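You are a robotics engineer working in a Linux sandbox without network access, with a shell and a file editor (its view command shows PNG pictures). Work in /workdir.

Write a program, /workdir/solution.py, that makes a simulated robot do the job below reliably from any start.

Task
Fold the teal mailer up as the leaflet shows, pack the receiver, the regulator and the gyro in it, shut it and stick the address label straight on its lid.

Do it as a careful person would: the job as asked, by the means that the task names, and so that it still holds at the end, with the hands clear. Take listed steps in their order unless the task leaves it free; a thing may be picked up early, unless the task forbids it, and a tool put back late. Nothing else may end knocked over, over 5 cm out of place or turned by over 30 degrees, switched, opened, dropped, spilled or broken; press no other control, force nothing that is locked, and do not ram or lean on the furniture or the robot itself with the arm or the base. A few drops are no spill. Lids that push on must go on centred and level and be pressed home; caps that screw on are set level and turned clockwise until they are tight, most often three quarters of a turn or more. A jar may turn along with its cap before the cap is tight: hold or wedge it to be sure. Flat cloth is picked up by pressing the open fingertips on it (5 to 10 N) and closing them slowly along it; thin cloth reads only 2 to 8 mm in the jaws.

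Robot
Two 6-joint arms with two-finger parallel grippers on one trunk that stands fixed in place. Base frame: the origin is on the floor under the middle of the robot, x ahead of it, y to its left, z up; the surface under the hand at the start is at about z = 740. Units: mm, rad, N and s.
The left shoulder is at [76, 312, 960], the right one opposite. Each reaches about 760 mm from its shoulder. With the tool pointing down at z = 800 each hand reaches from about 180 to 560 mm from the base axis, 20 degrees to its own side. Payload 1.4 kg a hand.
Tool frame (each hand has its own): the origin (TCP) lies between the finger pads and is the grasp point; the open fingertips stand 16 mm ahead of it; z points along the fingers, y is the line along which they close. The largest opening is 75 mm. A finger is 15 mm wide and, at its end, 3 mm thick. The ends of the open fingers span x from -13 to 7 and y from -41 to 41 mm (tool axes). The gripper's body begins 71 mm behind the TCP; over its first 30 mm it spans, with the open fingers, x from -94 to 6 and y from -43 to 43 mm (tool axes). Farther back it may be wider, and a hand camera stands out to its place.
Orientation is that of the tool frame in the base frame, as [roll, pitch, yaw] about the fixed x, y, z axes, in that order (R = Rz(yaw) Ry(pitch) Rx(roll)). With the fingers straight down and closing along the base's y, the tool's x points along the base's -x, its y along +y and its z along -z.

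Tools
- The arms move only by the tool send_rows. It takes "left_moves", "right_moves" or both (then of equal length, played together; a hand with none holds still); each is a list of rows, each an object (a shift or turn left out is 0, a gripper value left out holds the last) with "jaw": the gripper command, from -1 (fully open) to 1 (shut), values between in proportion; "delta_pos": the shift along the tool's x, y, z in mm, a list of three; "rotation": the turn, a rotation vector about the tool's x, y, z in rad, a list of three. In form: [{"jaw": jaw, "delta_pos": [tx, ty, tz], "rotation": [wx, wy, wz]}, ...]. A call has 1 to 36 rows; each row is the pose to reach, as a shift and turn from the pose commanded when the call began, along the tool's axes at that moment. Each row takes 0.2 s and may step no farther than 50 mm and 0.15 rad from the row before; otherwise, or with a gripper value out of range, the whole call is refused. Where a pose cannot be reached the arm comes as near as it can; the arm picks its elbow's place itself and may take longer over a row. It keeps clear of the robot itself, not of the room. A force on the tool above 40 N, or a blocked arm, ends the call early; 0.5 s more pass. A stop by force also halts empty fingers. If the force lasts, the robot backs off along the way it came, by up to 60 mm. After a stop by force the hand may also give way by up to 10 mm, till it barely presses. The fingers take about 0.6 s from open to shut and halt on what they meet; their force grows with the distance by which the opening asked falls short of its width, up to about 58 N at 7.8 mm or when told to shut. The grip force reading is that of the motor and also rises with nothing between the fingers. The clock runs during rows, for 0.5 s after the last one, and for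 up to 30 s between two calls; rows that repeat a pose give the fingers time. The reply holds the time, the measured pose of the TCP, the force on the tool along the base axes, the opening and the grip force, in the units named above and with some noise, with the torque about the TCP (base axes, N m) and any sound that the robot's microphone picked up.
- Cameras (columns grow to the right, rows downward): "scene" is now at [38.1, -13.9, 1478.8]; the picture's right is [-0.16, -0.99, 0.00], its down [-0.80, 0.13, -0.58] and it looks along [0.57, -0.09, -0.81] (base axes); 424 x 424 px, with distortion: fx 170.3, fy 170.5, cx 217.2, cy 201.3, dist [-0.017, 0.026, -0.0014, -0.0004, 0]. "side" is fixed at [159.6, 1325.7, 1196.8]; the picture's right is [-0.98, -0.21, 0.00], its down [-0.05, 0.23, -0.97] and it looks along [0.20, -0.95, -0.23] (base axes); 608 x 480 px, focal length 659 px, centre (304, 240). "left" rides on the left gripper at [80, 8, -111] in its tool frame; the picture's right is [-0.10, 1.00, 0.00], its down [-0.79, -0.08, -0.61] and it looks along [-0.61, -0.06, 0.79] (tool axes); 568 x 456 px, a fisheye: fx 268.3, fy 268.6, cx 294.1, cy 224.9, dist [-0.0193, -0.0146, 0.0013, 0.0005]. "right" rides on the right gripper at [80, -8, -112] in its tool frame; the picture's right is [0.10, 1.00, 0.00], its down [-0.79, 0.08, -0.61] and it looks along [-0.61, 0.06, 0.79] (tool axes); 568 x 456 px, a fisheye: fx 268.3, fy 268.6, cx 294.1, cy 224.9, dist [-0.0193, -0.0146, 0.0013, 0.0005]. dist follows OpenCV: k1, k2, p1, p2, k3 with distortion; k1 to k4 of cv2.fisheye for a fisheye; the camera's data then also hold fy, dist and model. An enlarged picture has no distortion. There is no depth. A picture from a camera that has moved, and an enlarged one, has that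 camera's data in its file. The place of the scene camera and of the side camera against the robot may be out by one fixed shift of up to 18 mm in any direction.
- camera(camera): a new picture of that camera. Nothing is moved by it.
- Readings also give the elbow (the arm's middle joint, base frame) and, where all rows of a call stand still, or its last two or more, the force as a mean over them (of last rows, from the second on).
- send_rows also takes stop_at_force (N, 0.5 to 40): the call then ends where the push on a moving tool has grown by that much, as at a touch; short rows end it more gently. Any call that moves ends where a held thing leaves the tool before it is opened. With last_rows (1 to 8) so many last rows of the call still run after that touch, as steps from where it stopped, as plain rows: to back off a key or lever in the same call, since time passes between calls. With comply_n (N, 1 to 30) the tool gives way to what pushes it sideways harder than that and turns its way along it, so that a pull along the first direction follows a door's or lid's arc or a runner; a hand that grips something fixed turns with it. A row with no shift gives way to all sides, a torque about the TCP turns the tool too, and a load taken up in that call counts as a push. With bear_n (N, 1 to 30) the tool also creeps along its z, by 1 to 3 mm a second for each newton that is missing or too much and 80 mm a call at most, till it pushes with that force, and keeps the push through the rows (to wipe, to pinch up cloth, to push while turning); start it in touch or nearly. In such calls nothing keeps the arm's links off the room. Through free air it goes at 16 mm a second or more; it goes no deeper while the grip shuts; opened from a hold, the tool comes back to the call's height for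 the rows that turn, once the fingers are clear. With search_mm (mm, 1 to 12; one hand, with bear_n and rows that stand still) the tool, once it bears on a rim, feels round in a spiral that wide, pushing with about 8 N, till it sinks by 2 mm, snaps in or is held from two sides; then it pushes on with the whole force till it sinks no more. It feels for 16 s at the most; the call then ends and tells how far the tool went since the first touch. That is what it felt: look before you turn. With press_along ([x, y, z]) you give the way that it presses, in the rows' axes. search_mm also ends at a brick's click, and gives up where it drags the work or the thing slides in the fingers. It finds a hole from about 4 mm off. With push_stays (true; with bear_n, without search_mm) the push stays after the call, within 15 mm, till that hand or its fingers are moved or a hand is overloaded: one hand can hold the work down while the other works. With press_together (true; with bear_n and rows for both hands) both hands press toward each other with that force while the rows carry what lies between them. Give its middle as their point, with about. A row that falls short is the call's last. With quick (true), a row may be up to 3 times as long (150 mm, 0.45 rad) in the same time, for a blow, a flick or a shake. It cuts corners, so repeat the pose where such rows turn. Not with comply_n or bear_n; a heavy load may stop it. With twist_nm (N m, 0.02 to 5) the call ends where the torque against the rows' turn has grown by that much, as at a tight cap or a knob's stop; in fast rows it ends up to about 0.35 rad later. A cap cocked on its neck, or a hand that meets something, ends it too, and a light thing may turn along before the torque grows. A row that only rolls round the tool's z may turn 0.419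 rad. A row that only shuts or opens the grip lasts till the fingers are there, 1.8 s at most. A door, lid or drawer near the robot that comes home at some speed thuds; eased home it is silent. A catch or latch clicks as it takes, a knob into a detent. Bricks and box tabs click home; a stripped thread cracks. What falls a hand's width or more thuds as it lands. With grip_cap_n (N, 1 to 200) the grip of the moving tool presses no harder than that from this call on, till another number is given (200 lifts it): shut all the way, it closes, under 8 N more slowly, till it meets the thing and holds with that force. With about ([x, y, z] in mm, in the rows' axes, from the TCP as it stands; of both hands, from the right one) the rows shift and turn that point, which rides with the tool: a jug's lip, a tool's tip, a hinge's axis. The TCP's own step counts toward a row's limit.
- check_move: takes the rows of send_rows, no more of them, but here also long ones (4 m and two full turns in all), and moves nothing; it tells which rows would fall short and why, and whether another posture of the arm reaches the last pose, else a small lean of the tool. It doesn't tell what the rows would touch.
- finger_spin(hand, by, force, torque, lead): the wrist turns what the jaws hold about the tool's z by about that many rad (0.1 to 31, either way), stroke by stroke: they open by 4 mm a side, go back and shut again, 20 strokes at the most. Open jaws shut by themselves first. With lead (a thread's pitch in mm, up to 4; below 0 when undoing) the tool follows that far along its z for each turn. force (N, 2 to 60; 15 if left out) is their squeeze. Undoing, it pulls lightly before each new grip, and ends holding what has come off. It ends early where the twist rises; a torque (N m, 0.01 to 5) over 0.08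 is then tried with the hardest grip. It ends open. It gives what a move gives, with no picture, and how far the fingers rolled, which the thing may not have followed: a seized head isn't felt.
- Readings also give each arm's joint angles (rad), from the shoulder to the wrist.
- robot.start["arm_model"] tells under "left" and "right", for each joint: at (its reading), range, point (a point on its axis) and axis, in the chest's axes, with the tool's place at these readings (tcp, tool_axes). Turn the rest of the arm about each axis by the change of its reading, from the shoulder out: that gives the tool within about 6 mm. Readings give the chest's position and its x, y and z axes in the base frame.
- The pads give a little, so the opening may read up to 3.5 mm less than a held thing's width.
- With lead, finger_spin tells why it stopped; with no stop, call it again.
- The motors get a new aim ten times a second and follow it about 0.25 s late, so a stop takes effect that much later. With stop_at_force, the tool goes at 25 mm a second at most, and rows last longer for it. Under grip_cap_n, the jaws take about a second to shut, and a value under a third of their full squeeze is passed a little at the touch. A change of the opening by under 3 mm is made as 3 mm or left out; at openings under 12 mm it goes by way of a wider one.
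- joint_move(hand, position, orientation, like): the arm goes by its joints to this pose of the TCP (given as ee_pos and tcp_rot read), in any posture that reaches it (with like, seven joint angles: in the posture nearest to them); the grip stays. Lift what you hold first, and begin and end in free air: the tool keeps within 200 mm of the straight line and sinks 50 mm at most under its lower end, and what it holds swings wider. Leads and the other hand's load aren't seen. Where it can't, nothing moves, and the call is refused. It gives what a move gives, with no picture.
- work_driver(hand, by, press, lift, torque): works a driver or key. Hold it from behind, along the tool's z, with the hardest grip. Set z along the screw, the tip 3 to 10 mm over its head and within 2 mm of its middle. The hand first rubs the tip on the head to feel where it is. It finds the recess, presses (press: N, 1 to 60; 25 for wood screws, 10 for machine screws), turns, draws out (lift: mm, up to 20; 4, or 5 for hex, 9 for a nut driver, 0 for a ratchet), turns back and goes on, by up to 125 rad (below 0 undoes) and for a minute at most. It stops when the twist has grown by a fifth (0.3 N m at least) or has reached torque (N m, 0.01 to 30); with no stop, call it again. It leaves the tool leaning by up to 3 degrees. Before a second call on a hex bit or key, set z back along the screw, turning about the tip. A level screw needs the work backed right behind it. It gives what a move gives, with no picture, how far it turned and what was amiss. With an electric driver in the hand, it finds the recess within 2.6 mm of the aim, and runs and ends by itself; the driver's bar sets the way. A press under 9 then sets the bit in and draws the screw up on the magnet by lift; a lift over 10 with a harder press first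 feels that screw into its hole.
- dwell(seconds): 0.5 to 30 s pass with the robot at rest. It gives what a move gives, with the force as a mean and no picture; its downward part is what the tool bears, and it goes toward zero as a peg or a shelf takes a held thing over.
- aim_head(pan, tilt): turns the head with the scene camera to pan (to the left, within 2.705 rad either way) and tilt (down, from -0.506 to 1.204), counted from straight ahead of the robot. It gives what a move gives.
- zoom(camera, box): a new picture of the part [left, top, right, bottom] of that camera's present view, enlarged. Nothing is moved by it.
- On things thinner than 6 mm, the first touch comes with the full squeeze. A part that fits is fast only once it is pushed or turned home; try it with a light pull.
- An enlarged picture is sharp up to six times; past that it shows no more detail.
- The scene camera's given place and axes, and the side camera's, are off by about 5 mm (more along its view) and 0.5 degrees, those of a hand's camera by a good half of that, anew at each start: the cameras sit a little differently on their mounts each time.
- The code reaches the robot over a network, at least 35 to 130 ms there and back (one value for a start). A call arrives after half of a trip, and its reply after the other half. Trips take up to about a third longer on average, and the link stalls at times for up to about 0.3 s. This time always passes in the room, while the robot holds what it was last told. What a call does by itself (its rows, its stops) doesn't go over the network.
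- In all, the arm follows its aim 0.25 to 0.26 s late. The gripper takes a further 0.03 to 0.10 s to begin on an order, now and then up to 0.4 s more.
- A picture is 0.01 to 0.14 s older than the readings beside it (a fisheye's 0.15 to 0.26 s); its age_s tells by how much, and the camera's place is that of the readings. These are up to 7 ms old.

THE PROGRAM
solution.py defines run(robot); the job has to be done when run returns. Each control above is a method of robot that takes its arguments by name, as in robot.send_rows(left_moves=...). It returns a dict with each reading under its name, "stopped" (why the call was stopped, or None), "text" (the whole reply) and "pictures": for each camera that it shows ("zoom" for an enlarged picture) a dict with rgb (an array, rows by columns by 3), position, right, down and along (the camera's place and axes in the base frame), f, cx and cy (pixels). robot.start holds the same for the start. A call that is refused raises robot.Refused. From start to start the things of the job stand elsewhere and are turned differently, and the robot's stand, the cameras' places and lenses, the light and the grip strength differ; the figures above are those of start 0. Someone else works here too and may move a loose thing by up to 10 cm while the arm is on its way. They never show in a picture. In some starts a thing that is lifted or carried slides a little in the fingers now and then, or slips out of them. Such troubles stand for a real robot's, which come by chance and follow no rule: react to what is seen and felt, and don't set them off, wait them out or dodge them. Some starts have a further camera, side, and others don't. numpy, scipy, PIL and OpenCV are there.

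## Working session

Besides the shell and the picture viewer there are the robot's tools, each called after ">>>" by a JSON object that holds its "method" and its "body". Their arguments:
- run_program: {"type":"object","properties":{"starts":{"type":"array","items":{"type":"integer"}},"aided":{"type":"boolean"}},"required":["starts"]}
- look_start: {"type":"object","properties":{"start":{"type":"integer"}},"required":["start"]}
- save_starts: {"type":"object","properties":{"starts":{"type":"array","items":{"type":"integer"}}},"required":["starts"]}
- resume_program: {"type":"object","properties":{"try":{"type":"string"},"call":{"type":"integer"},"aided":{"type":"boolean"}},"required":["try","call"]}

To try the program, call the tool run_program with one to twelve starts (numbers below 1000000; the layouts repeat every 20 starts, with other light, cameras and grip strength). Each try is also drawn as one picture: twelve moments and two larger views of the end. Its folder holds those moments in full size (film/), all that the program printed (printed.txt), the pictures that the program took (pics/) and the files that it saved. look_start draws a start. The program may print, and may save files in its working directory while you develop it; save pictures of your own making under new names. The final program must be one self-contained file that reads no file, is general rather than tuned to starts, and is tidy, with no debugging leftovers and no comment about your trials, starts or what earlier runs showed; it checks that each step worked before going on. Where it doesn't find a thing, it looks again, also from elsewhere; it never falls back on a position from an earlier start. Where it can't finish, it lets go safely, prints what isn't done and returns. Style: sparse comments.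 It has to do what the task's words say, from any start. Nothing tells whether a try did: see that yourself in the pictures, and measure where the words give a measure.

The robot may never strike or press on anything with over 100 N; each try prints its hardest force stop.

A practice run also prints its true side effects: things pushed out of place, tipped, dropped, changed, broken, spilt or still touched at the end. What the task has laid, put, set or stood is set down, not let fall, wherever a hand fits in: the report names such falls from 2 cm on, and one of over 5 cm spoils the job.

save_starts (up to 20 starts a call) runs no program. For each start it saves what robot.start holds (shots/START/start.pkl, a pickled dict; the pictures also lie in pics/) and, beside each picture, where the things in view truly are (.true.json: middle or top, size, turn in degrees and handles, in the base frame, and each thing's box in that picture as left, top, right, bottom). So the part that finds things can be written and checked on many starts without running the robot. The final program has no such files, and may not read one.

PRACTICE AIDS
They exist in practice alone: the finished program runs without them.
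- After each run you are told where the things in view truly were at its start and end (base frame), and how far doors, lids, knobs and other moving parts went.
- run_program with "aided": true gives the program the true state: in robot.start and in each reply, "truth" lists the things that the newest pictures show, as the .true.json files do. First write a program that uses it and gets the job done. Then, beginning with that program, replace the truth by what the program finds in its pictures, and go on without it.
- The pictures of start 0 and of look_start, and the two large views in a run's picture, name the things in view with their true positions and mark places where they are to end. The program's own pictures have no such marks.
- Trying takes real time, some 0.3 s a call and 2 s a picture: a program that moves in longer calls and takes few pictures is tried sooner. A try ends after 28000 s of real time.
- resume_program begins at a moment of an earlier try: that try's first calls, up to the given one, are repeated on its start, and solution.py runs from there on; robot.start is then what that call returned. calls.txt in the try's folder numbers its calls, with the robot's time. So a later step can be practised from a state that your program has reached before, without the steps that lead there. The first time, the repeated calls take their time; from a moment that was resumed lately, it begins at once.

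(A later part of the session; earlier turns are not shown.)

```bash
cd /workdir; ls; ls dev; cat mk; wc -l dev/*.py; cat dev/core.py
```

```text
__pycache__
dev
dump.py
dump2.py
mk
mont
pics
runs
shots
solution.py
start0
box.py
cal.py
core.py
d1.py
d2.py
devlib.py
dry.py
e.py
e1.py
e2.py
e3.py
e4.py
e5.py
e6.py
eyes.py
geo.py
lag.py
lay.py
lg.py
lib0.py
mkcal.py
o1.py
o2.py
opt.py
ortho.py
pnp.pkl
pnp.py
poses.py
sight.py
steps.py
steps_old.py
t1.py
t10.py
t11.py
t12.py
t13.py
t14.py
t15.py
t16.py
t17.py
t18.py
t19.py
t2.py
t3.py
t4.py
t5.py
t6.py
t7.py
t8.py
t9.py
v1.py
v2.py
v3.py
#!/bin/bash
# mk exp.py [run call]
cd /workdir; { cat dev/core.py dev/box.py dev/sight.py dev/poses.py dev/eyes.py; if [ -n "$2" ]; then echo "STATE = '$(base64 -w0 runs/$(printf %03d $2)_*/state$3.pkl)'"; else echo "STATE = None"; fi; cat dev/devlib.py dev/steps.py $1; } > solution.py; python3 -m py_compile solution.py
    51 dev/box.py
     1 dev/cal.py
   291 dev/core.py
     8 dev/d1.py
     8 dev/d2.py
    35 dev/devlib.py
    99 dev/dry.py
     7 dev/e.py
    22 dev/e1.py
    17 dev/e2.py
    39 dev/e3.py
    14 dev/e4.py
    37 dev/e5.py
    26 dev/e6.py
   126 dev/eyes.py
    62 dev/geo.py
    17 dev/lag.py
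    23 dev/lay.py
     5 dev/lg.py
    98 dev/lib0.py
    18 dev/mkcal.py
    15 dev/o1.py
     6 dev/o2.py
    61 dev/opt.py
    15 dev/ortho.py
    84 dev/pnp.py
    53 dev/poses.py
   121 dev/sight.py
   340 dev/steps.py
   413 dev/steps_old.py
    13 dev/t1.py
    13 dev/t10.py
    17 dev/t11.py
    12 dev/t12.py
    15 dev/t13.py
     8 dev/t14.py
    14 dev/t15.py
    19 dev/t16.py
    15 dev/t17.py
    12 dev/t18.py
    22 dev/t19.py
    43 dev/t2.py
    31 dev/t3.py
    48 dev/t4.py
    25 dev/t5.py
    17 dev/t6.py
    11 dev/t7.py
    17 dev/t8.py
    15 dev/t9.py
    16 dev/v1.py
    42 dev/v2.py
    13 dev/v3.py
  2550 total
import numpy as np
import cv2
from scipy.ndimage import map_coordinates
from scipy.optimize import least_squares
from scipy.spatial.transform import Rotation

HANDS = ('right', 'left')
SIGN = {'right': 1, 'left': -1}
TABLE = 740.0
TIP = np.array([0.0, 0.0, 16.0])


def V(*v):
    return np.array(v, float)


def unit(v):
    v = np.asarray(v, float)
    return v / np.linalg.norm(v, axis=-1, keepdims=True)


def rx(a):
    c, s = np.cos(a), np.sin(a)
    return np.array([[1, 0, 0], [0, c, -s], [0, s, c]])


def ry(a):
    c, s = np.cos(a), np.sin(a)
    return np.array([[c, 0, s], [0, 1, 0], [-s, 0, c]])


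def rz(a):
    c, s = np.cos(a), np.sin(a)
    return np.array([[c, -s, 0], [s, c, 0], [0, 0, 1]])


def turn(w):
    return cv2.Rodrigues(np.array(w, float))[0]


def turn_of(R):
    return Rotation.from_matrix(R).as_rotvec()


def ori(z, x):
    """The tool's axes, from where its fingers point and the side its camera is on."""
    z = unit(z)
    x = unit(np.asarray(x, float) - z * np.dot(x, z))
    return np.stack([x, np.cross(z, x), z], 1)


def cosd(a):
    return np.cos(np.radians(a))


def sind(a):
    return np.sin(np.radians(a))


# ---------------------------------------------------------------- arms

class Arm:
    """Kinematics of one arm, and the map between its readings and its true pose."""
    UPPER, FORE, BEND, WRIST, FLANGE = 264.0, 252.4, 0.24, 74.0, V(44, 0, 166.3)
    LOW = V(-2.583, -1.535, 0.30, -1.535, 0.035, -2.059)
    HIGH = V(3.019, 2.059, 3.054, 1.535, 3.106, 2.059)
    FRICTION = np.radians([0.2, 0.7, 0.42, 0.28, 0.42, 0.38])
    STIFF = V(80, 80, 80, 11, 11, 11) * 1000
    # joint offsets, base shift, base tilt, camera shift, camera turn
    SPREAD = np.r_[[0.04] * 6, [4.0] * 3, [0.006] * 3, [3.0] * 3, [0.004] * 3]
    USUAL = np.zeros(18)

    def __init__(self, hand):
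        self.hand, self.sign = hand, SIGN[hand]
        self.root = V(60, -300 * self.sign, 960)
        self.cal = self.USUAL
        self.slack = np.zeros(6)
        self.trim = np.zeros(6)
        self.push = np.zeros(3)
        self.sent = self.goal = self.drive = self.q = None

    def fk(self, q, links=False):
        R = rz(self.sign * q[0])
        shoulder = self.root + R[:, 0] * 20
        elbow = shoulder + R @ V(np.sin(q[1]), 0, np.cos(q[1])) * self.UPPER
        a = q[1] + q[2] - self.BEND
        wrist = elbow + R @ V(np.sin(a), 0, np.cos(a)) * self.FORE
        R = R @ ry(q[1] + q[2] + q[3])
        hub, motor = wrist + R[:, 2] * self.WRIST, R[:, 0]
        R = R @ rx(self.sign * (q[4] - np.pi / 2)) @ rz(self.sign * q[5])
        p = hub + R @ self.FLANGE
        return (p, R, shoulder, elbow, wrist, hub, motor) if links else (p, R)

    def ik(self, p, R):
        """Joint angles for a pose, and how far they stay from their ends (rad)."""
        w = p - R @ self.FLANGE - self.root
        yaw = np.arctan2(w[1], w[0])
        Q = rz(-yaw) @ R
        pitch = np.arctan2(Q[0, 2], Q[2, 2]) % (2 * np.pi)
        Q = ry(-pitch) @ Q
        swing = np.arctan2(-Q[1, 2], Q[2, 2])
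        Q = rx(-swing) @ Q
        u = np.hypot(w[0], w[1]) - 20 - self.WRIST * np.sin(pitch)
        v = w[2] - self.WRIST * np.cos(pitch)
        c = (u * u + v * v - self.UPPER ** 2 - self.FORE ** 2) / (2 * self.UPPER * self.FORE)
        e = np.arccos(np.clip(c, -1, 1))
        lift = np.arctan2(u, v) - np.arctan2(self.FORE * np.sin(e), self.UPPER + self.FORE * np.cos(e))
        q = V(self.sign * yaw, lift, e + self.BEND, pitch - lift - e - self.BEND,
              np.pi / 2 + self.sign * swing, self.sign * np.arctan2(Q[1, 0], Q[0, 0]))
        return q, min((q - self.LOW).min(), (self.HIGH - q).min()) - max(c - 1, 0) * 2

    def give(self, q, force, moment=(0, 0, 0), at=TIP):
        """How far the joints yield to a load on the tool."""
        p, R, shoulder, elbow, wrist, hub, motor = self.fk(q, True)
        across = rz(self.sign * q[0])[:, 1]
        axes = np.array([V(0, 0, self.sign), across, across, across, motor * self.sign, R[:, 2] * self.sign])
        levers = np.cross(axes, p + R @ at - np.array([self.root, shoulder, elbow, wrist, hub, hub]))
        return (levers @ force + axes @ moment) / self.STIFF

    def true(self, q, cal=None):
        cal = self.cal if cal is None else cal
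        p, R = self.fk(q + cal[:6])
        B = turn(cal[9:12])
        return self.root + cal[6:9] + B @ (p - self.root), B @ R

    def eye(self, q, cal=None):
        """The pose that the tool seems to have, to go by its camera."""
        cal = self.cal if cal is None else cal
        p, R = self.true(q, cal)
        return p + R @ cal[12:15], R @ turn(cal[15:])

    def solve(self, p, R):
        """The readings at which the tool truly has this pose."""
        B = turn(self.cal[9:12])
        q, _ = self.ik(self.root + B.T @ (p - self.root - self.cal[6:9]), B.T @ R)
        q = q - self.cal[:6]
        return q, min((q - self.LOW).min(), (self.HIGH - q).min())


def project(cam, P):
    d = (np.asarray(P, float) - cam['p']) @ cam['R']
    x, y, z = d[..., 0], d[..., 1], d[..., 2]
    k = cam['dist']
    if cam['fisheye']:
        r = np.hypot(x, y) + 1e-9
        t = np.arctan2(r, z)
        s = np.minimum(t, 1.5) ** 2
        t = t * (1 + s * (k[0] + s * (k[1] + s * (k[2] + s * k[3]))))
        x, y = x * t / r, y * t / r
    else:
        z = np.maximum(z, 1e-3)
        x, y = x / z, y / z
        if k is not None:
            s = np.minimum(x * x + y * y, 4)
            g = 1 + s * (k[0] + s * (k[1] + s * k[4]))
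            x, y = (x * g + 2 * k[2] * x * y + k[3] * (s + 2 * x * x),
                    y * g + k[2] * (s + 2 * y * y) + 2 * k[3] * x * y)
    return np.stack([cam['cx'] + cam['f'] * x, cam['cy'] + cam['fy'] * y], -1)


def camera_of(pic):
    R = Rotation.from_matrix(np.stack([pic['right'], pic['down'], pic['along']], 1)).as_matrix()
    return dict(rgb=np.asarray(pic['rgb']), p=V(*pic['position']), R=R, f=pic['f'], fy=pic.get('fy', pic['f']),
                cx=pic['cx'], cy=pic['cy'], dist=pic.get('dist'), fisheye=pic.get('model') == 'fisheye')


class Motion:
    """Moves both hands along paths of true poses."""

    def __init__(self, robot):
        self.robot, self.clicks = robot, 0
        self.arm = {h: Arm(h) for h in HANDS}
        self.note(robot.start)
        for h in HANDS:
            self.resync(h)

    def note(self, reply):
        if 'left_ee_pos' in reply:
            self.reply = reply
            self.clicks += sum(line.count('click') for line in reply['text'].splitlines() if line.startswith('heard'))
            for h, arm in self.arm.items():
                arm.read = (V(*reply[h + '_ee_pos']), Rotation.from_euler('xyz', reply[h + '_tcp_rot']).as_matrix())
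                arm.q = arm.ik(*arm.read)[0]
        return reply

    def call(self, name, **args):
        return self.note(getattr(self.robot, name)(**args))

    def resync(self, h):
        arm = self.arm[h]
        arm.sent, arm.goal, arm.drive = arm.read, arm.q, arm.q
        arm.slack, arm.trim, arm.push = np.zeros(6), np.zeros(6), np.zeros(3)

    def recover(self, h):
        """After a row fell short, tells the commanded pose from the load on the motors."""
        arm = self.arm[h]
        arm.goal = arm.q
        arm.drive = arm.q - arm.give(arm.q, self.reply[h + '_force'], 1000 * V(*self.reply[h + '_moment']), 0 * TIP)
        arm.sent, arm.push = arm.fk(arm.drive), -V(*self.reply[h + '_force'])

    def pose(self, h):
        """True pose of the fingertips."""
        p, R = self.arm[h].true(self.arm[h].q)
        return p + R @ TIP, R

    def aim(self, h):
        p, R = self.arm[h].true(self.arm[h].goal)
        return p + R @ TIP, R

    def width(self, h):
        return self.reply[h + '_gripper_width']

    def move(self, paths, speed=200.0, rate=0.6, **extra):
        """paths: for each hand a list of (fingertip place, axes, jaw, force); None keeps a value."""
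        at = {h: (*self.aim(h), self.arm[h].push) for h in paths}
        steps = {h: [] for h in paths}
        for k in range(max(len(w) for w in paths.values())):
            legs, n = {}, 1
            for h, way in paths.items():
                p, R, jaw, F = (*way[min(k, len(way) - 1)], *[None] * 4)[:4]
                p, R, F = (old if new is None else np.asarray(new, float) for old, new in zip(at[h], (p, R, F)))
                spin = turn_of(at[h][1].T @ R)
                legs[h] = (p, R, F, spin, jaw)
                n = max(n, np.linalg.norm(p - at[h][0]) / (0.2 * speed), np.linalg.norm(spin) / (0.2 * rate),
                        np.linalg.norm(F - at[h][2]) / 2)
            n = int(np.ceil(n - 1e-6))
            for h, (p, R, F, spin, jaw) in legs.items():
                p0, R0, F0 = at[h]
                for t in np.arange(1, n + 1) / n:
                    Q = R0 @ turn(spin * t)
                    q, _ = self.arm[h].solve(p0 + (p - p0) * t - Q @ TIP, Q)
                    steps[h].append((q, jaw, F0 + (F - F0) * t))
                at[h] = (p, R, F)
        return self.play(steps, **extra)

    def travel(self, goals, speed=250.0):
        """Goes by the joints, through free air, to these poses (fingertip place, axes, jaw)."""
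        ends = {h: self.arm[h].solve(p - R @ TIP, R)[0] for h, (p, R, _) in goals.items()}
        n = 1
        for h, q in ends.items():
            way = [self.arm[h].fk(u) for u in np.linspace(self.arm[h].goal, q, 21)]
            for (p0, R0), (p1, R1) in zip(way, way[1:]):
                n = max(n, 20 * np.linalg.norm(p1 - p0) / (0.2 * min(speed, 200)), 20 * np.linalg.norm(turn_of(R0.T @ R1)) / 0.11)
        n = int(np.ceil(n)) + 1
        return self.play({h: [(u, goals[h][2], np.zeros(3)) for u in np.linspace(self.arm[h].goal, q, n + 1)[1:]]
                          for h, q in ends.items()})

    def settle(self, *hands):
        """Takes up the sag of arms that stand in free air."""
        for h in hands:
            arm = self.arm[h]
            arm.trim = np.clip(arm.trim + 0.7 * (arm.goal - arm.q), -0.02, 0.02)

    def drives(self, h, seq):
        """Joint commands that make up for friction and give the force asked at the fingertips."""
        arm = self.arm[h]
        out = [(arm.ik(*arm.sent)[0], None)]
        for q, jaw, force in seq:
            drive = q + arm.give(q, force)
            arm.slack = np.clip(arm.slack + (drive - arm.drive) / 0.004, -1, 1)
            arm.goal, arm.drive, arm.push = q, drive, force
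            out.append((np.clip(drive + arm.slack * arm.FRICTION + arm.trim, arm.LOW + 0.003, arm.HIGH - 0.003), jaw))
        return out

    def play(self, steps, **extra):
        drives = {h: self.drives(h, seq) for h, seq in steps.items()}
        poses = {h: [] for h in steps}
        for k in range(1, len(next(iter(drives.values())))):
            ends = [(self.arm[h].fk(d[k - 1][0]), self.arm[h].fk(d[k][0])) for h, d in drives.items()]
            n = 1 + int(max(max(np.linalg.norm(b[0] - a[0]) / 46, np.linalg.norm(turn_of(a[1].T @ b[1])) / 0.14) for a, b in ends))
            for h, d in drives.items():
                poses[h] += [(*self.arm[h].fk(q), d[k][1]) for q in np.linspace(d[k - 1][0], d[k][0], n + 1)[1:]]
        for first in range(0, len(next(iter(poses.values()))), 36):
            args = {}
            for h, seq in poses.items():
                p0, R0 = self.arm[h].sent
                args[h + '_moves'] = [{'delta_pos': (R0.T @ (p - p0)).tolist(), 'rotation': turn_of(R0.T @ R).tolist(),
                                       **({} if jaw is None else {'jaw': float(jaw)})} for p, R, jaw in seq[first:first + 36]]
                self.arm[h].sent = seq[first:first + 36][-1][:2]
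            reply = self.call('send_rows', **args, **extra)
            if reply['stopped']:
                for h in HANDS:
                    self.resync(h)
                return False
            if 'hand out of reach' in reply['text']:
                for h in steps:
                    self.recover(h)
                return False
        return True
```

```bash
cd /workdir; cat dev/box.py dev/sight.py dev/poses.py
```

```text
# ---------------------------------------------------------------- the mailer
# Its frame: the middle of the base on the table, x along it to the right, y toward the lid.

CARD = 3.0
FRONT, SIDE, EAR, LID, TUCK, WING, TOP, INNER = 56.5, 93.2, 90.0, 119.1, 228.4, 83.0, 156.3, 163.05


def both(half):
    return half + [(-x, y) for x, y in half[::-1]]


def make_panels():
    """For each panel: its parent, a point of its crease, the way it extends, its flat outline."""
    ear = [(90, 60), (138.6, 60), (142.2, 63.5), (142.2, 101.5), (117.4, 115.4), (90, 117.5)]
    wing = [(83, 121.5), (95, 125), (108, 132), (121, 145.3), (135.4, 167.8), (135.4, 203), (83, 221.7)]
    panels = {
        'base': (None, (0, 0), (0, 1), both([(SIDE, -FRONT), (SIDE, FRONT)])),
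        'front': ('base', (0, -FRONT), (0, -1), both([(4, -109), (10, -114), (11, -119.3), (90, -119.3), (90, -FRONT)])),
        'back': ('base', (0, FRONT), (0, 1), both([(90, FRONT), (90, LID)])),
        'lid': ('back', (0, LID), (0, 1), both([(82.7, LID), (82.7, TUCK)])),
        'tuck': ('lid', (0, TUCK), (0, 1), both([(77, TUCK), (77, 266), (74.5, 275), (67, 282.5), (58, 285)]))}
    for s, tag in ((1, '+'), (-1, '-')):
        for name, parent, at, outline in (
                ('front ear', 'front', EAR, [(x, -y) for x, y in ear[::-1]]), ('back ear', 'back', EAR, ear),
                ('wing', 'lid', WING, wing),
                ('outer', 'base', SIDE, [(SIDE, -56.8), (TOP, -56.8), (TOP, 56.8), (SIDE, 56.8)]),
                ('top', 'outer' + tag, TOP, [(TOP, -53.3), (INNER, -53.3), (INNER, 53.3), (TOP, 53.3)]),
                ('inner', 'top' + tag, INNER, [(INNER, -53.3), (224, -50.7), (224, 50.7), (INNER, 53.3)])):
            panels[name + tag] = (parent, (s * at, 0), (s, 0), [(s * x, y) for x, y in outline[::s]])
    return panels


PANELS = make_panels()


def fold(angles):
    """For each panel the turn and shift that take its flat points to their places."""
    frames = {}
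    for name, (parent, at, way, _) in PANELS.items():
        R, t = frames.get(parent, (np.eye(3), np.zeros(3)))
        Q = turn(V(way[1], -way[0], 0) * np.radians(angles.get(name, 0)))
        c = V(*at, CARD / 2)
        frames[name] = (R @ Q, t + R @ (c - Q @ c))
    return frames


def folded(panel, point, angles):
    R, t = fold(angles)[panel]
    return R @ V(*point) + t


# ---------------------------------------------------------------- sight
# A solid is a list of prisms, each two matching rings of points. Tints are log(R/G), log(B/G).

TINTS = {'table': (0.19, -0.33), 'grey': (0, 0), 'teal': (-0.62, 0), 'green': (-0.48, -0.45),
         'blue': (-0.26, 0.38), 'yellow': (0.17, -1.2), 'white': (9, 9)}
INKS = {'teal': (-1, 0.6, 0.4), 'green': (-0.5, 1, -0.5), 'blue': (-0.7, -0.3, 1), 'yellow': (0.5, 0.5, -1), 'white': (0, 0, 0.6)}
KIND = {name: k for k, name in enumerate(TINTS)}
BEHIND = {'teal': ('table',), 'white': ('table', 'teal', 'grey')}


def sort_colours(cam):
    """Gives each pixel one of the kinds, with the table as the measure of cast and brightness."""
    cam['soft'] = cv2.GaussianBlur(cam['rgb'].astype(np.float32), (0, 0), 0.7)
    level = np.log(cam['soft'] + 4)
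    tint = level[..., ::2] - level[..., 1:2]
    wood = (np.linalg.norm(tint - TINTS['table'], axis=-1) < 0.16) & (level[..., 1] > 4)
    light = np.median(level[wood][:, 1]) if wood.sum() > 500 else 5.0
    if wood.sum() > 500:
        tint = tint - np.median(tint[wood], 0) + TINTS['table']
    kinds = np.argmin([((tint - t) ** 2).sum(-1) for t in TINTS.values()], 0)
    kinds[level[..., 1] < light - 1.9] = KIND['grey']
    kinds[(kinds == KIND['grey']) & (level[..., 1] > light - 0.3)] = KIND['white']
    cam['kinds'] = kinds
    return cam


def sample(image, u, order=0, outside=-1):
    return map_coordinates(image, [u[..., 1] - 0.5, u[..., 0] - 0.5], order=order, cval=outside)


def prism(outline, height, step=5):
    corners = np.array(outline, float)
    ring = [a + (b - a) * t for a, b in zip(corners, np.roll(corners, -1, 0))
            for n in [max(int(np.linalg.norm(b - a) / step), 1)] for t in np.r_[0.001, np.arange(0.5, n) / n, 0.999]]
    return np.array([np.c_[ring, [z] * len(ring)] for z in (0, height)])


def block(length, width, height):
    return prism(V((-1, -1), (1, -1), (1, 1), (-1, 1)) * (length / 2, width / 2), height, 3)


def paint(shape, rings):
    mask = np.zeros(shape, np.uint8)
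    for ring in rings:
        cv2.fillPoly(mask, [np.round((np.clip(ring, -2000, 3000) - 0.5) * 16).astype(np.int32)], 1, shift=4)
    return mask


def silhouette(cam, solid):
    """The solid's points on its outline in a picture: their numbers, pixels and outward normals."""
    pixels = [project(cam, p) for p in solid]
    mask = paint(cam['kinds'].shape, [ring for p in pixels for ring in p])
    found, first = [], 0
    for u in pixels:
        along = np.roll(u[0], -1, 0) - np.roll(u[0], 1, 0)
        n = along[:, ::-1] * (1, -1) / (np.linalg.norm(along, axis=1, keepdims=True) + 1e-9)
        n *= np.sign((n * np.linalg.norm(along, axis=1, keepdims=True) * u[0]).sum())
        k = np.arange(len(n))
        ring = (u * n).sum(-1).argmax(0)
        found.append((first + ring * len(n) + k, u[ring, k], n))
        first += 2 * len(n)
    k, u, n = (np.concatenate(c) for c in zip(*found))
    free = (sample(mask, u + 1.6 * n, 0, 1) == 0) & (sample(mask, u + 4 * n, 0, 1) == 0)
    return k[free], u[free], n[free]


def fit(cam, colour, model, spread, reach):
    """Moves model(x) till its outline lies on the edges of that colour, seeking them within reach (pixels).
    Gives x, its covariance, the number of points that agree and their share among those in sight."""
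    spread = np.array(spread, float)
    ink = cam['soft'] @ np.float32(INKS[colour])
    behind = [KIND[k] for k in BEHIND.get(colour, ('table', 'white', 'teal'))]
    points = lambda x: np.vstack([p.reshape(-1, 3) for p in model(x)])
    x = np.zeros(len(spread))
    for r in np.maximum(reach * V(1, 1, 0.8, 0.6, 0.4, 0.25, 0.15, 0.1, 0), 2.5):
        k, u, n = silhouette(cam, model(x))
        s = np.arange(-r - 3, r + 3.01, 0.5)
        line = u[:, None] + s[:, None] * n[:, None]
        kinds, shade = sample(cam['kinds'], line), sample(ink, line, 1)
        fall = (shade[:, 4:-8] - shade[:, 8:-4]) * (kinds[:, :-12] == KIND[colour]) * np.isin(kinds[:, 12:], behind)
        fall = fall * (1 - 0.4 * np.abs(s[6:-6]) / r)
        gap, seen = s[6:-6][fall.argmax(1)], fall.max(1, initial=0) > 4
        J = np.stack([((project(cam, points(x + e)[k]) - u) * n).sum(1) * 100 for e in np.diag(spread / 100)], 1)
        step = np.zeros(len(x))
        for _ in range(6):
            weight = seen / ((r / 3) ** 2 + (gap - J @ step) ** 2)
            A = J.T @ (J * weight[:, None]) + np.eye(len(x))
            step = np.linalg.solve(A, J.T @ (weight * gap) - x / spread)
        x = x + step * spread
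    agree = (seen & (np.abs(gap - J @ step) < 1.6)).sum()
    clash = ((kinds[:, 0] == KIND['table']) | (kinds[:, -1] == KIND[colour])).sum()
    return x, np.linalg.inv(A) * np.outer(spread, spread), agree, agree / (agree + clash + 1e-9)


def search(cam, colour, solid, centre, reach, turns, grain=3.0):
    """The shift and turn about a point that lay a solid best over that colour, within reach (mm)."""
    def shadow(P):
        d = P - cam['p']
        return (cam['p'] + d * (centre[2] - cam['p'][2]) / np.minimum(d[..., 2:], -1) - centre)[..., :2] / grain
    half = int(max(np.linalg.norm(shadow(p), axis=-1).max() for p in solid) + 6)
    wide = half + int(reach / grain)
    grid = np.stack(np.meshgrid(*[np.arange(-wide, wide) + 0.5] * 2, 0), -1)[:, :, 0] * grain + centre
    kinds = sample(cam['kinds'], project(cam, grid))
    against = [KIND[k] for k in BEHIND.get(colour, ('table', 'white', 'teal'))]
    votes = (kinds == KIND[colour]).astype(np.float32) - np.isin(kinds, against)
    best = (-np.inf,)
    for a in np.radians(turns):
        mask = paint((2 * half, 2 * half), [half + ring for p in solid for ring in shadow(centre + (p - centre) @ rz(a).T)])
        rim = cv2.dilate(mask, np.ones((9, 9), np.uint8)) - mask
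        _, score, _, where = cv2.minMaxLoc(cv2.matchTemplate(votes, mask - np.float32(rim), cv2.TM_CCORR))
        best = max(best, (score / (mask.sum() + rim.sum()), *((V(*where) + half - wide) * grain), a))
    return V(*best[1:3], 0), best[3], best[0]


CARDS = {name: prism(panel[3], CARD) for name, panel in PANELS.items()}


def mailer(O, M, angles):
    return [CARDS[name] @ (M @ R).T + (O + M @ t) for name, (R, t) in fold(angles).items()]


# ---------------------------------------------------------------- the job
# Steps are written for the right hand at work and the left one holding; s = -1 mirrors them.

SHUT, OPEN = 1.0, -1.0
UP = V(0, 0, 1)
FREE = (0, 0, 0)
BACK = 88


def finger_edges():
    back = np.arange(0, 72, 2.0)
    slope, thick = np.interp(back, (0, 48, 59, 69), (-6, -48, -60, -94)), np.interp(back, (0, 28, 76), (3, 7, 25))
    return np.vstack([np.stack([x + 0 * back, y, -back], 1) for x in (slope, 6.5) for y in (thick, 0 * back)])


FINGER = finger_edges()


def jaw_for(width):
    return 1 - width / 37.5


def at(p=None, R=None, jaw=None, F=None):
    return p, R, jaw, F


def lean(x, y, heading):
    """Fingers down and leaning toward x and y, the camera on the side given in degrees."""
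    return ori((x, y, -1), (cosd(heading), sind(heading), 0))


SQUARE = rz(-np.pi / 2)
PINCH = V(-56, -58.3, 38), lean(0.75, 0.05, 180)


def corner(R, way):
    """From the middle of the shut fingertips to their corner that lies farthest this way."""
    return R @ (np.tanh(8 * (R.T @ V(*way))) * V(6.5, 3, 0))


def blend(x, keys, values):
    return V(*[np.interp(x, keys, column) for column in np.transpose(values)])


def behind(panel, point, angles, R, force=0.0):
    """The shut fingers just touching a panel's outer face, their tips at this point of it."""
    Q, t = fold(angles)[panel]
    P = np.vstack([FINGER, FINGER * V(1, -1, 1)]) @ R.T @ Q + V(*point, 0)
    outline = np.array(PANELS[panel][3], np.float32)
    depth = max(z for x, y, z in P if cv2.pointPolygonTest(outline, (x, y), True) > -1)
    return at(Q @ V(*point, -depth) + t, R, SHUT, force * Q[:, 2])
```

```bash
cd /workdir; cat dev/eyes.py dev/devlib.py dev/e.py
```

```text
class Stuck(Exception):
    pass


PARK = at((410, -185, 210), lean(0, 0, -125), SHUT)
VIEWS = [((140, -30, 190), (0, 0.6, -125)), ((140, 100, 190), (-1.6, 0.2, -160)), ((140, 40, 150), (-1.6, 0.6, -90)),
         ((80, 40, 150), (-1.6, 0.6, 15)), ((80, 100, 120), (-1, -0.15, 15)), ((140, 100, 45), (0, 0.2, -55)),
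         ((140, -30, 45), (0, -0.15, -55)), ((110, 30, 45), (-0.3, 0.55, -90))]


class Eyes(Motion):
    """Keeps track of the mailer (O, M, angles) and moves the hands in its frame."""

    def __init__(self, robot):
        super().__init__(robot)
        self.O, self.M, self.angles = V(400, 0, TABLE), SQUARE, {}
        self.head, self.scene, self.mount = np.zeros(6), None, {}
        for h, arm in self.arm.items():
            cam, (p, R) = camera_of(robot.start['pictures'][h]), arm.read
            self.mount[h] = R.T @ (cam['p'] - p), R.T @ cam['R']

    def hands(self, s):
        return HANDS[::s]

    def world(self, s, point):
        p, R, jaw, F = (*point, None, None, None)[:4]
        M = self.M * V(s, 1, 1)
        return (None if p is None else self.O + M @ V(*p), None if R is None else M @ R * V(1, s, 1), jaw,
                None if F is None else M @ V(*F))

    def go(self, s, work=None, hold=None, speed=180.0, rate=0.65, **extra):
        paths = {h: [self.world(s, w) for w in (way if isinstance(way, list) else [way])]
                 for h, way in zip(self.hands(s), (work, hold)) if way is not None}
        return self.move(paths, speed, rate, **extra)

    def fly(self, s, work=None, hold=None):
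        return self.travel({h: self.world(s, w)[:3] for h, w in zip(self.hands(s), (work, hold)) if w is not None})

    def wait(self, seconds):
        self.call('dwell', seconds=seconds)

    def hand_view(self, h):
        cam = camera_of(self.call('camera', camera=h)['pictures'][h])
        p, R = self.arm[h].eye(self.arm[h].q)
        return sort_colours({**cam, 'p': p + R @ self.mount[h][0], 'R': R @ self.mount[h][1]})

    def scene_view(self, centre=None, half=None):
        """The head's whole picture, or an enlarged one of the place around a point."""
        if centre is None:
            cam = camera_of(self.call('camera', camera='scene')['pictures']['scene'])
            self.scene = {**cam, 'rgb': None, 'size': cam['rgb'].shape[1::-1]}
        else:
            half = min(half * self.scene['f'] / np.linalg.norm(centre - self.scene['p']), min(self.scene['size']) / 2 - 1)
            u = np.clip(project(self.scene, centre), half, V(*self.scene['size']) - half)
            cam = camera_of(self.call('zoom', camera='scene', box=[*(u - half).tolist(), *(u + half).tolist()])['pictures']['zoom'])
        return sort_colours({**cam, 'p': cam['p'] + self.head[:3], 'R': turn(self.head[3:]) @ cam['R']})

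    def fit_flat(self, cam):
        O, M = self.O, self.M
        x, _, agree, share = fit(cam, 'teal', lambda x: mailer(O + V(*x[:2], 0), rz(x[2]) @ M, {}), (15, 15, 0.1), 14)
        return (O + V(*x[:2], 0), rz(x[2]) @ M) if agree > 100 and share > 0.8 else None

    def find_blank(self):
        cam = self.scene_view()
        self.O, self.M = V(380, 0, TABLE), SQUARE
        shift, spin, _ = search(cam, 'teal', mailer(self.O, self.M, {}), self.O, 280, range(-180, 180, 4), 5)
        self.O, self.M = self.O + shift, rz(spin) @ self.M
        cam = self.scene_view(self.O + 80 * self.M[:, 1], 330)
        found = self.fit_flat(cam)
        if found:
            self.O, self.M = found
            return cam

    def gauge(self, h, first):
        """Where a hand stands against the flat blank, by its camera, and how sure that is."""
        cam, arm, blank = self.hand_view(h), self.arm[h], mailer(self.O, self.M, {})
        p, R = arm.eye(arm.q)
        x, doubt, agree, share = fit(cam, 'teal', lambda x: [p + x[:3] + (P - p) @ turn(x[3:]).T for P in blank],
                                     [12] * 3 + [0.06] * 3, 36 if first else 24)
        print(h, x[:3], np.degrees(x[3:]), agree, round(share, 2), np.sqrt(np.diag(doubt))[:3])  #D
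        if agree > 100 and share > 0.8:
            back = self.M.T @ turn(-x[3:])
            weight = np.linalg.cholesky(np.linalg.inv(doubt + np.diag([0.7 ** 2] * 3 + [0.003 ** 2] * 3))).T
            return h, arm.q, self.M.T @ (p - self.O) - back @ x[:3], back @ R, weight

    def adjust(self, views, O, M):
        """Fits both arms' errors and the blank's place to all that the hands saw. Gives the worst misfit."""
        spread = np.r_[Arm.SPREAD, Arm.SPREAD, 15, 15, 0.03]
        cals = lambda x: dict(zip(HANDS, x[:36].reshape(2, 18) + Arm.USUAL))

        def misfit(x):
            out, cal, origin, axes = [x / spread], cals(x), O + V(*x[36:38], 0), rz(x[38]) @ M
            for h, q, p, R, weight in views:
                at_p, at_R = self.arm[h].eye(q, cal[h])
                out.append(weight @ np.r_[origin + axes @ p - at_p, turn_of(axes @ R @ at_R.T)])
            return np.concatenate(out)
        best = least_squares(misfit, np.zeros(39), x_scale=spread, max_nfev=5)
        for h, cal in cals(best.x).items():
            self.arm[h].cal = cal
        self.O, self.M = O + V(*best.x[36:38], 0), rz(best.x[38]) @ M
        return np.abs(best.fun[39:]).max()

    def calibrate(self):
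        """Learns the true places of both hands and of the head's camera from the flat blank."""
        self.O, self.M, self.head = V(400, 0, TABLE), SQUARE, np.zeros(6)
        self.fly(1, PARK, PARK)
        overview = self.find_blank()
        if not overview:
            return False
        O, M, views = self.O, self.M, []
        spot = V(np.clip(O[0] + 50, 340, 420), np.clip(O[1], -45, 45), TABLE)
        for k, (p, R) in enumerate(VIEWS):
            self.travel({h: (spot + SQUARE @ (V(s, 1, 1) * p), SQUARE * V(s, 1, 1) @ lean(*R) * V(1, s, 1), SHUT) for h, s in SIGN.items()})
            self.wait(0.5)
            views += filter(None, [self.gauge(h, k < 2) for h in HANDS])
            worst = self.adjust(views, O, M)
        self.views = views, O, M  #D
        if worst > 5 or min(sum(v[0] == h for v in views) for h in HANDS) < len(VIEWS) - 2:
            return False
        blank, eye = mailer(self.O, self.M, {}), overview['p']
        x, _, agree, share = fit(overview, 'teal', lambda x: [eye + (P - eye - x[:3]) @ turn(x[3:]) for P in blank], [10] * 3 + [0.01] * 3, 26)
        self.head = x
        print('head', x[:3], np.degrees(x[3:]), agree, share, 'worst', worst)  #D
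        return agree > 100 and share > 0.8


import pickle, base64
np.set_printoptions(precision=1, suppress=True, linewidth=200)
SHORT = {'front wall':'F','back wall':'B','lid':'L','right outer wall':'Ro','right wall top':'Rt','right inner wall':'Ri','left outer wall':'Lo','left wall top':'Lt','left inner wall':'Li','right front ear':'Rfe','left front ear':'Lfe','right back ear':'Rbe','left back ear':'Lbe','right lid wing':'Rw','left lid wing':'Lw','tuck flap':'T'}
class Base(Eyes):
    def __init__(s, robot):
        s.log = []; s.T = {}; s.n = 0
        super().__init__(robot)
        if STATE:
            st = pickle.loads(base64.b64decode(STATE))
            for h in HANDS: s.arm[h].__dict__.update(st['arm'][h])
            s.__dict__.update(st['vars'])
    def mark(s):
        pickle.dump(dict(arm={h: s.arm[h].__dict__ for h in HANDS}, vars={k: v for k, v in s.__dict__.items() if k not in ('log', 'robot', 'arm', 'reply')}), open(f'state{s.n}.pkl', 'wb')); print('MARK', s.n)
    def note(s, r):
        for t in r.get('truth', []): s.T[t['name'].replace('teal mailer ', '')] = t
        return super().note(r)
    def call(s, name, **k):
        r = super().call(name, **k); s.n += 1; s.log.append((name, k, r))
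        e = ' | '.join(l for l in r['text'].split('\n') if not l.startswith(('left_', 'right_', 'clock', 'chest', 'head', 'left joints allow', 'right joints allow', 'stops so far')))
        if e and name not in ('zoom', 'camera'): print(f'[{s.n}]  !', e[:250])
        return r
    def frame(s):
        m = s.T['teal mailer']; s.O = V(m['centre'][0], m['centre'][1], 740); s.M = rz(np.radians(m['yaw']))
    def tip(s, sd, k=0): return V(sd,1,1)*(s.M.T@(s.aim(HANDS[::sd][k])[0]-s.O))
    def st(s, sd, tag='', both=False, only=False):
        tr = {t['name'].replace('teal mailer ', ''): t for t in s.reply.get('truth', [])}
        m = tr.get('teal mailer'); S = V(sd,1,1); I = lambda v: ','.join(f'{x:.0f}' for x in np.round(v)+0.)
        mm = '' if m is None else f"box {I(s.M.T@(V(*m['centre'])-s.O))} {m['yaw']-np.degrees(np.arctan2(s.M[1,0], s.M[0,0])):.0f}" + (f" t{m['tilt']}" if m['tilt'] else '')
        o = ''
        for h in HANDS[::sd][:1+both-only]:
            o += f" {h[0]} {I(S*(s.M.T@(s.pose(h)[0]-s.O)))} d {I(S*(s.M.T@(s.aim(h)[0]-s.pose(h)[0])))} F {I(S*(s.M.T@V(*s.reply[h+'_force'])))}" + (f" w{s.width(h):.0f}" if s.width(h) > 1 else '')
        print(f'[{s.n}]', tag, o, mm, ' '.join(f"{SHORT.get(n, n)}={t['now']:.0f}" for n, t in tr.items() if 'now' in t and abs(t['now']) > 1.5))
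    def lk(s, cam, P, half): return s.scene_view(s.O+s.M@V(*P), half)
    def cam(s, c): return s.call('camera', camera=c)
    def save(s): s.mark(); pickle.dump(s.log, open('log.pkl', 'wb'))
def run(robot):
    b = Job(robot)
    b.call('aim_head', pan=0, tilt=1.08)
    ok = b.calibrate()
    m = b.T['teal mailer']; print(ok, b.O - m['centre'], np.degrees(np.arctan2(b.M[1,0], b.M[0,0])) - m['yaw'])
    for h in HANDS: x = b.arm[h].cal; print(h, np.degrees(x[:6]), x[6:9], np.degrees(x[9:12]), x[12:15], np.degrees(x[15:]))
    b.save()
```

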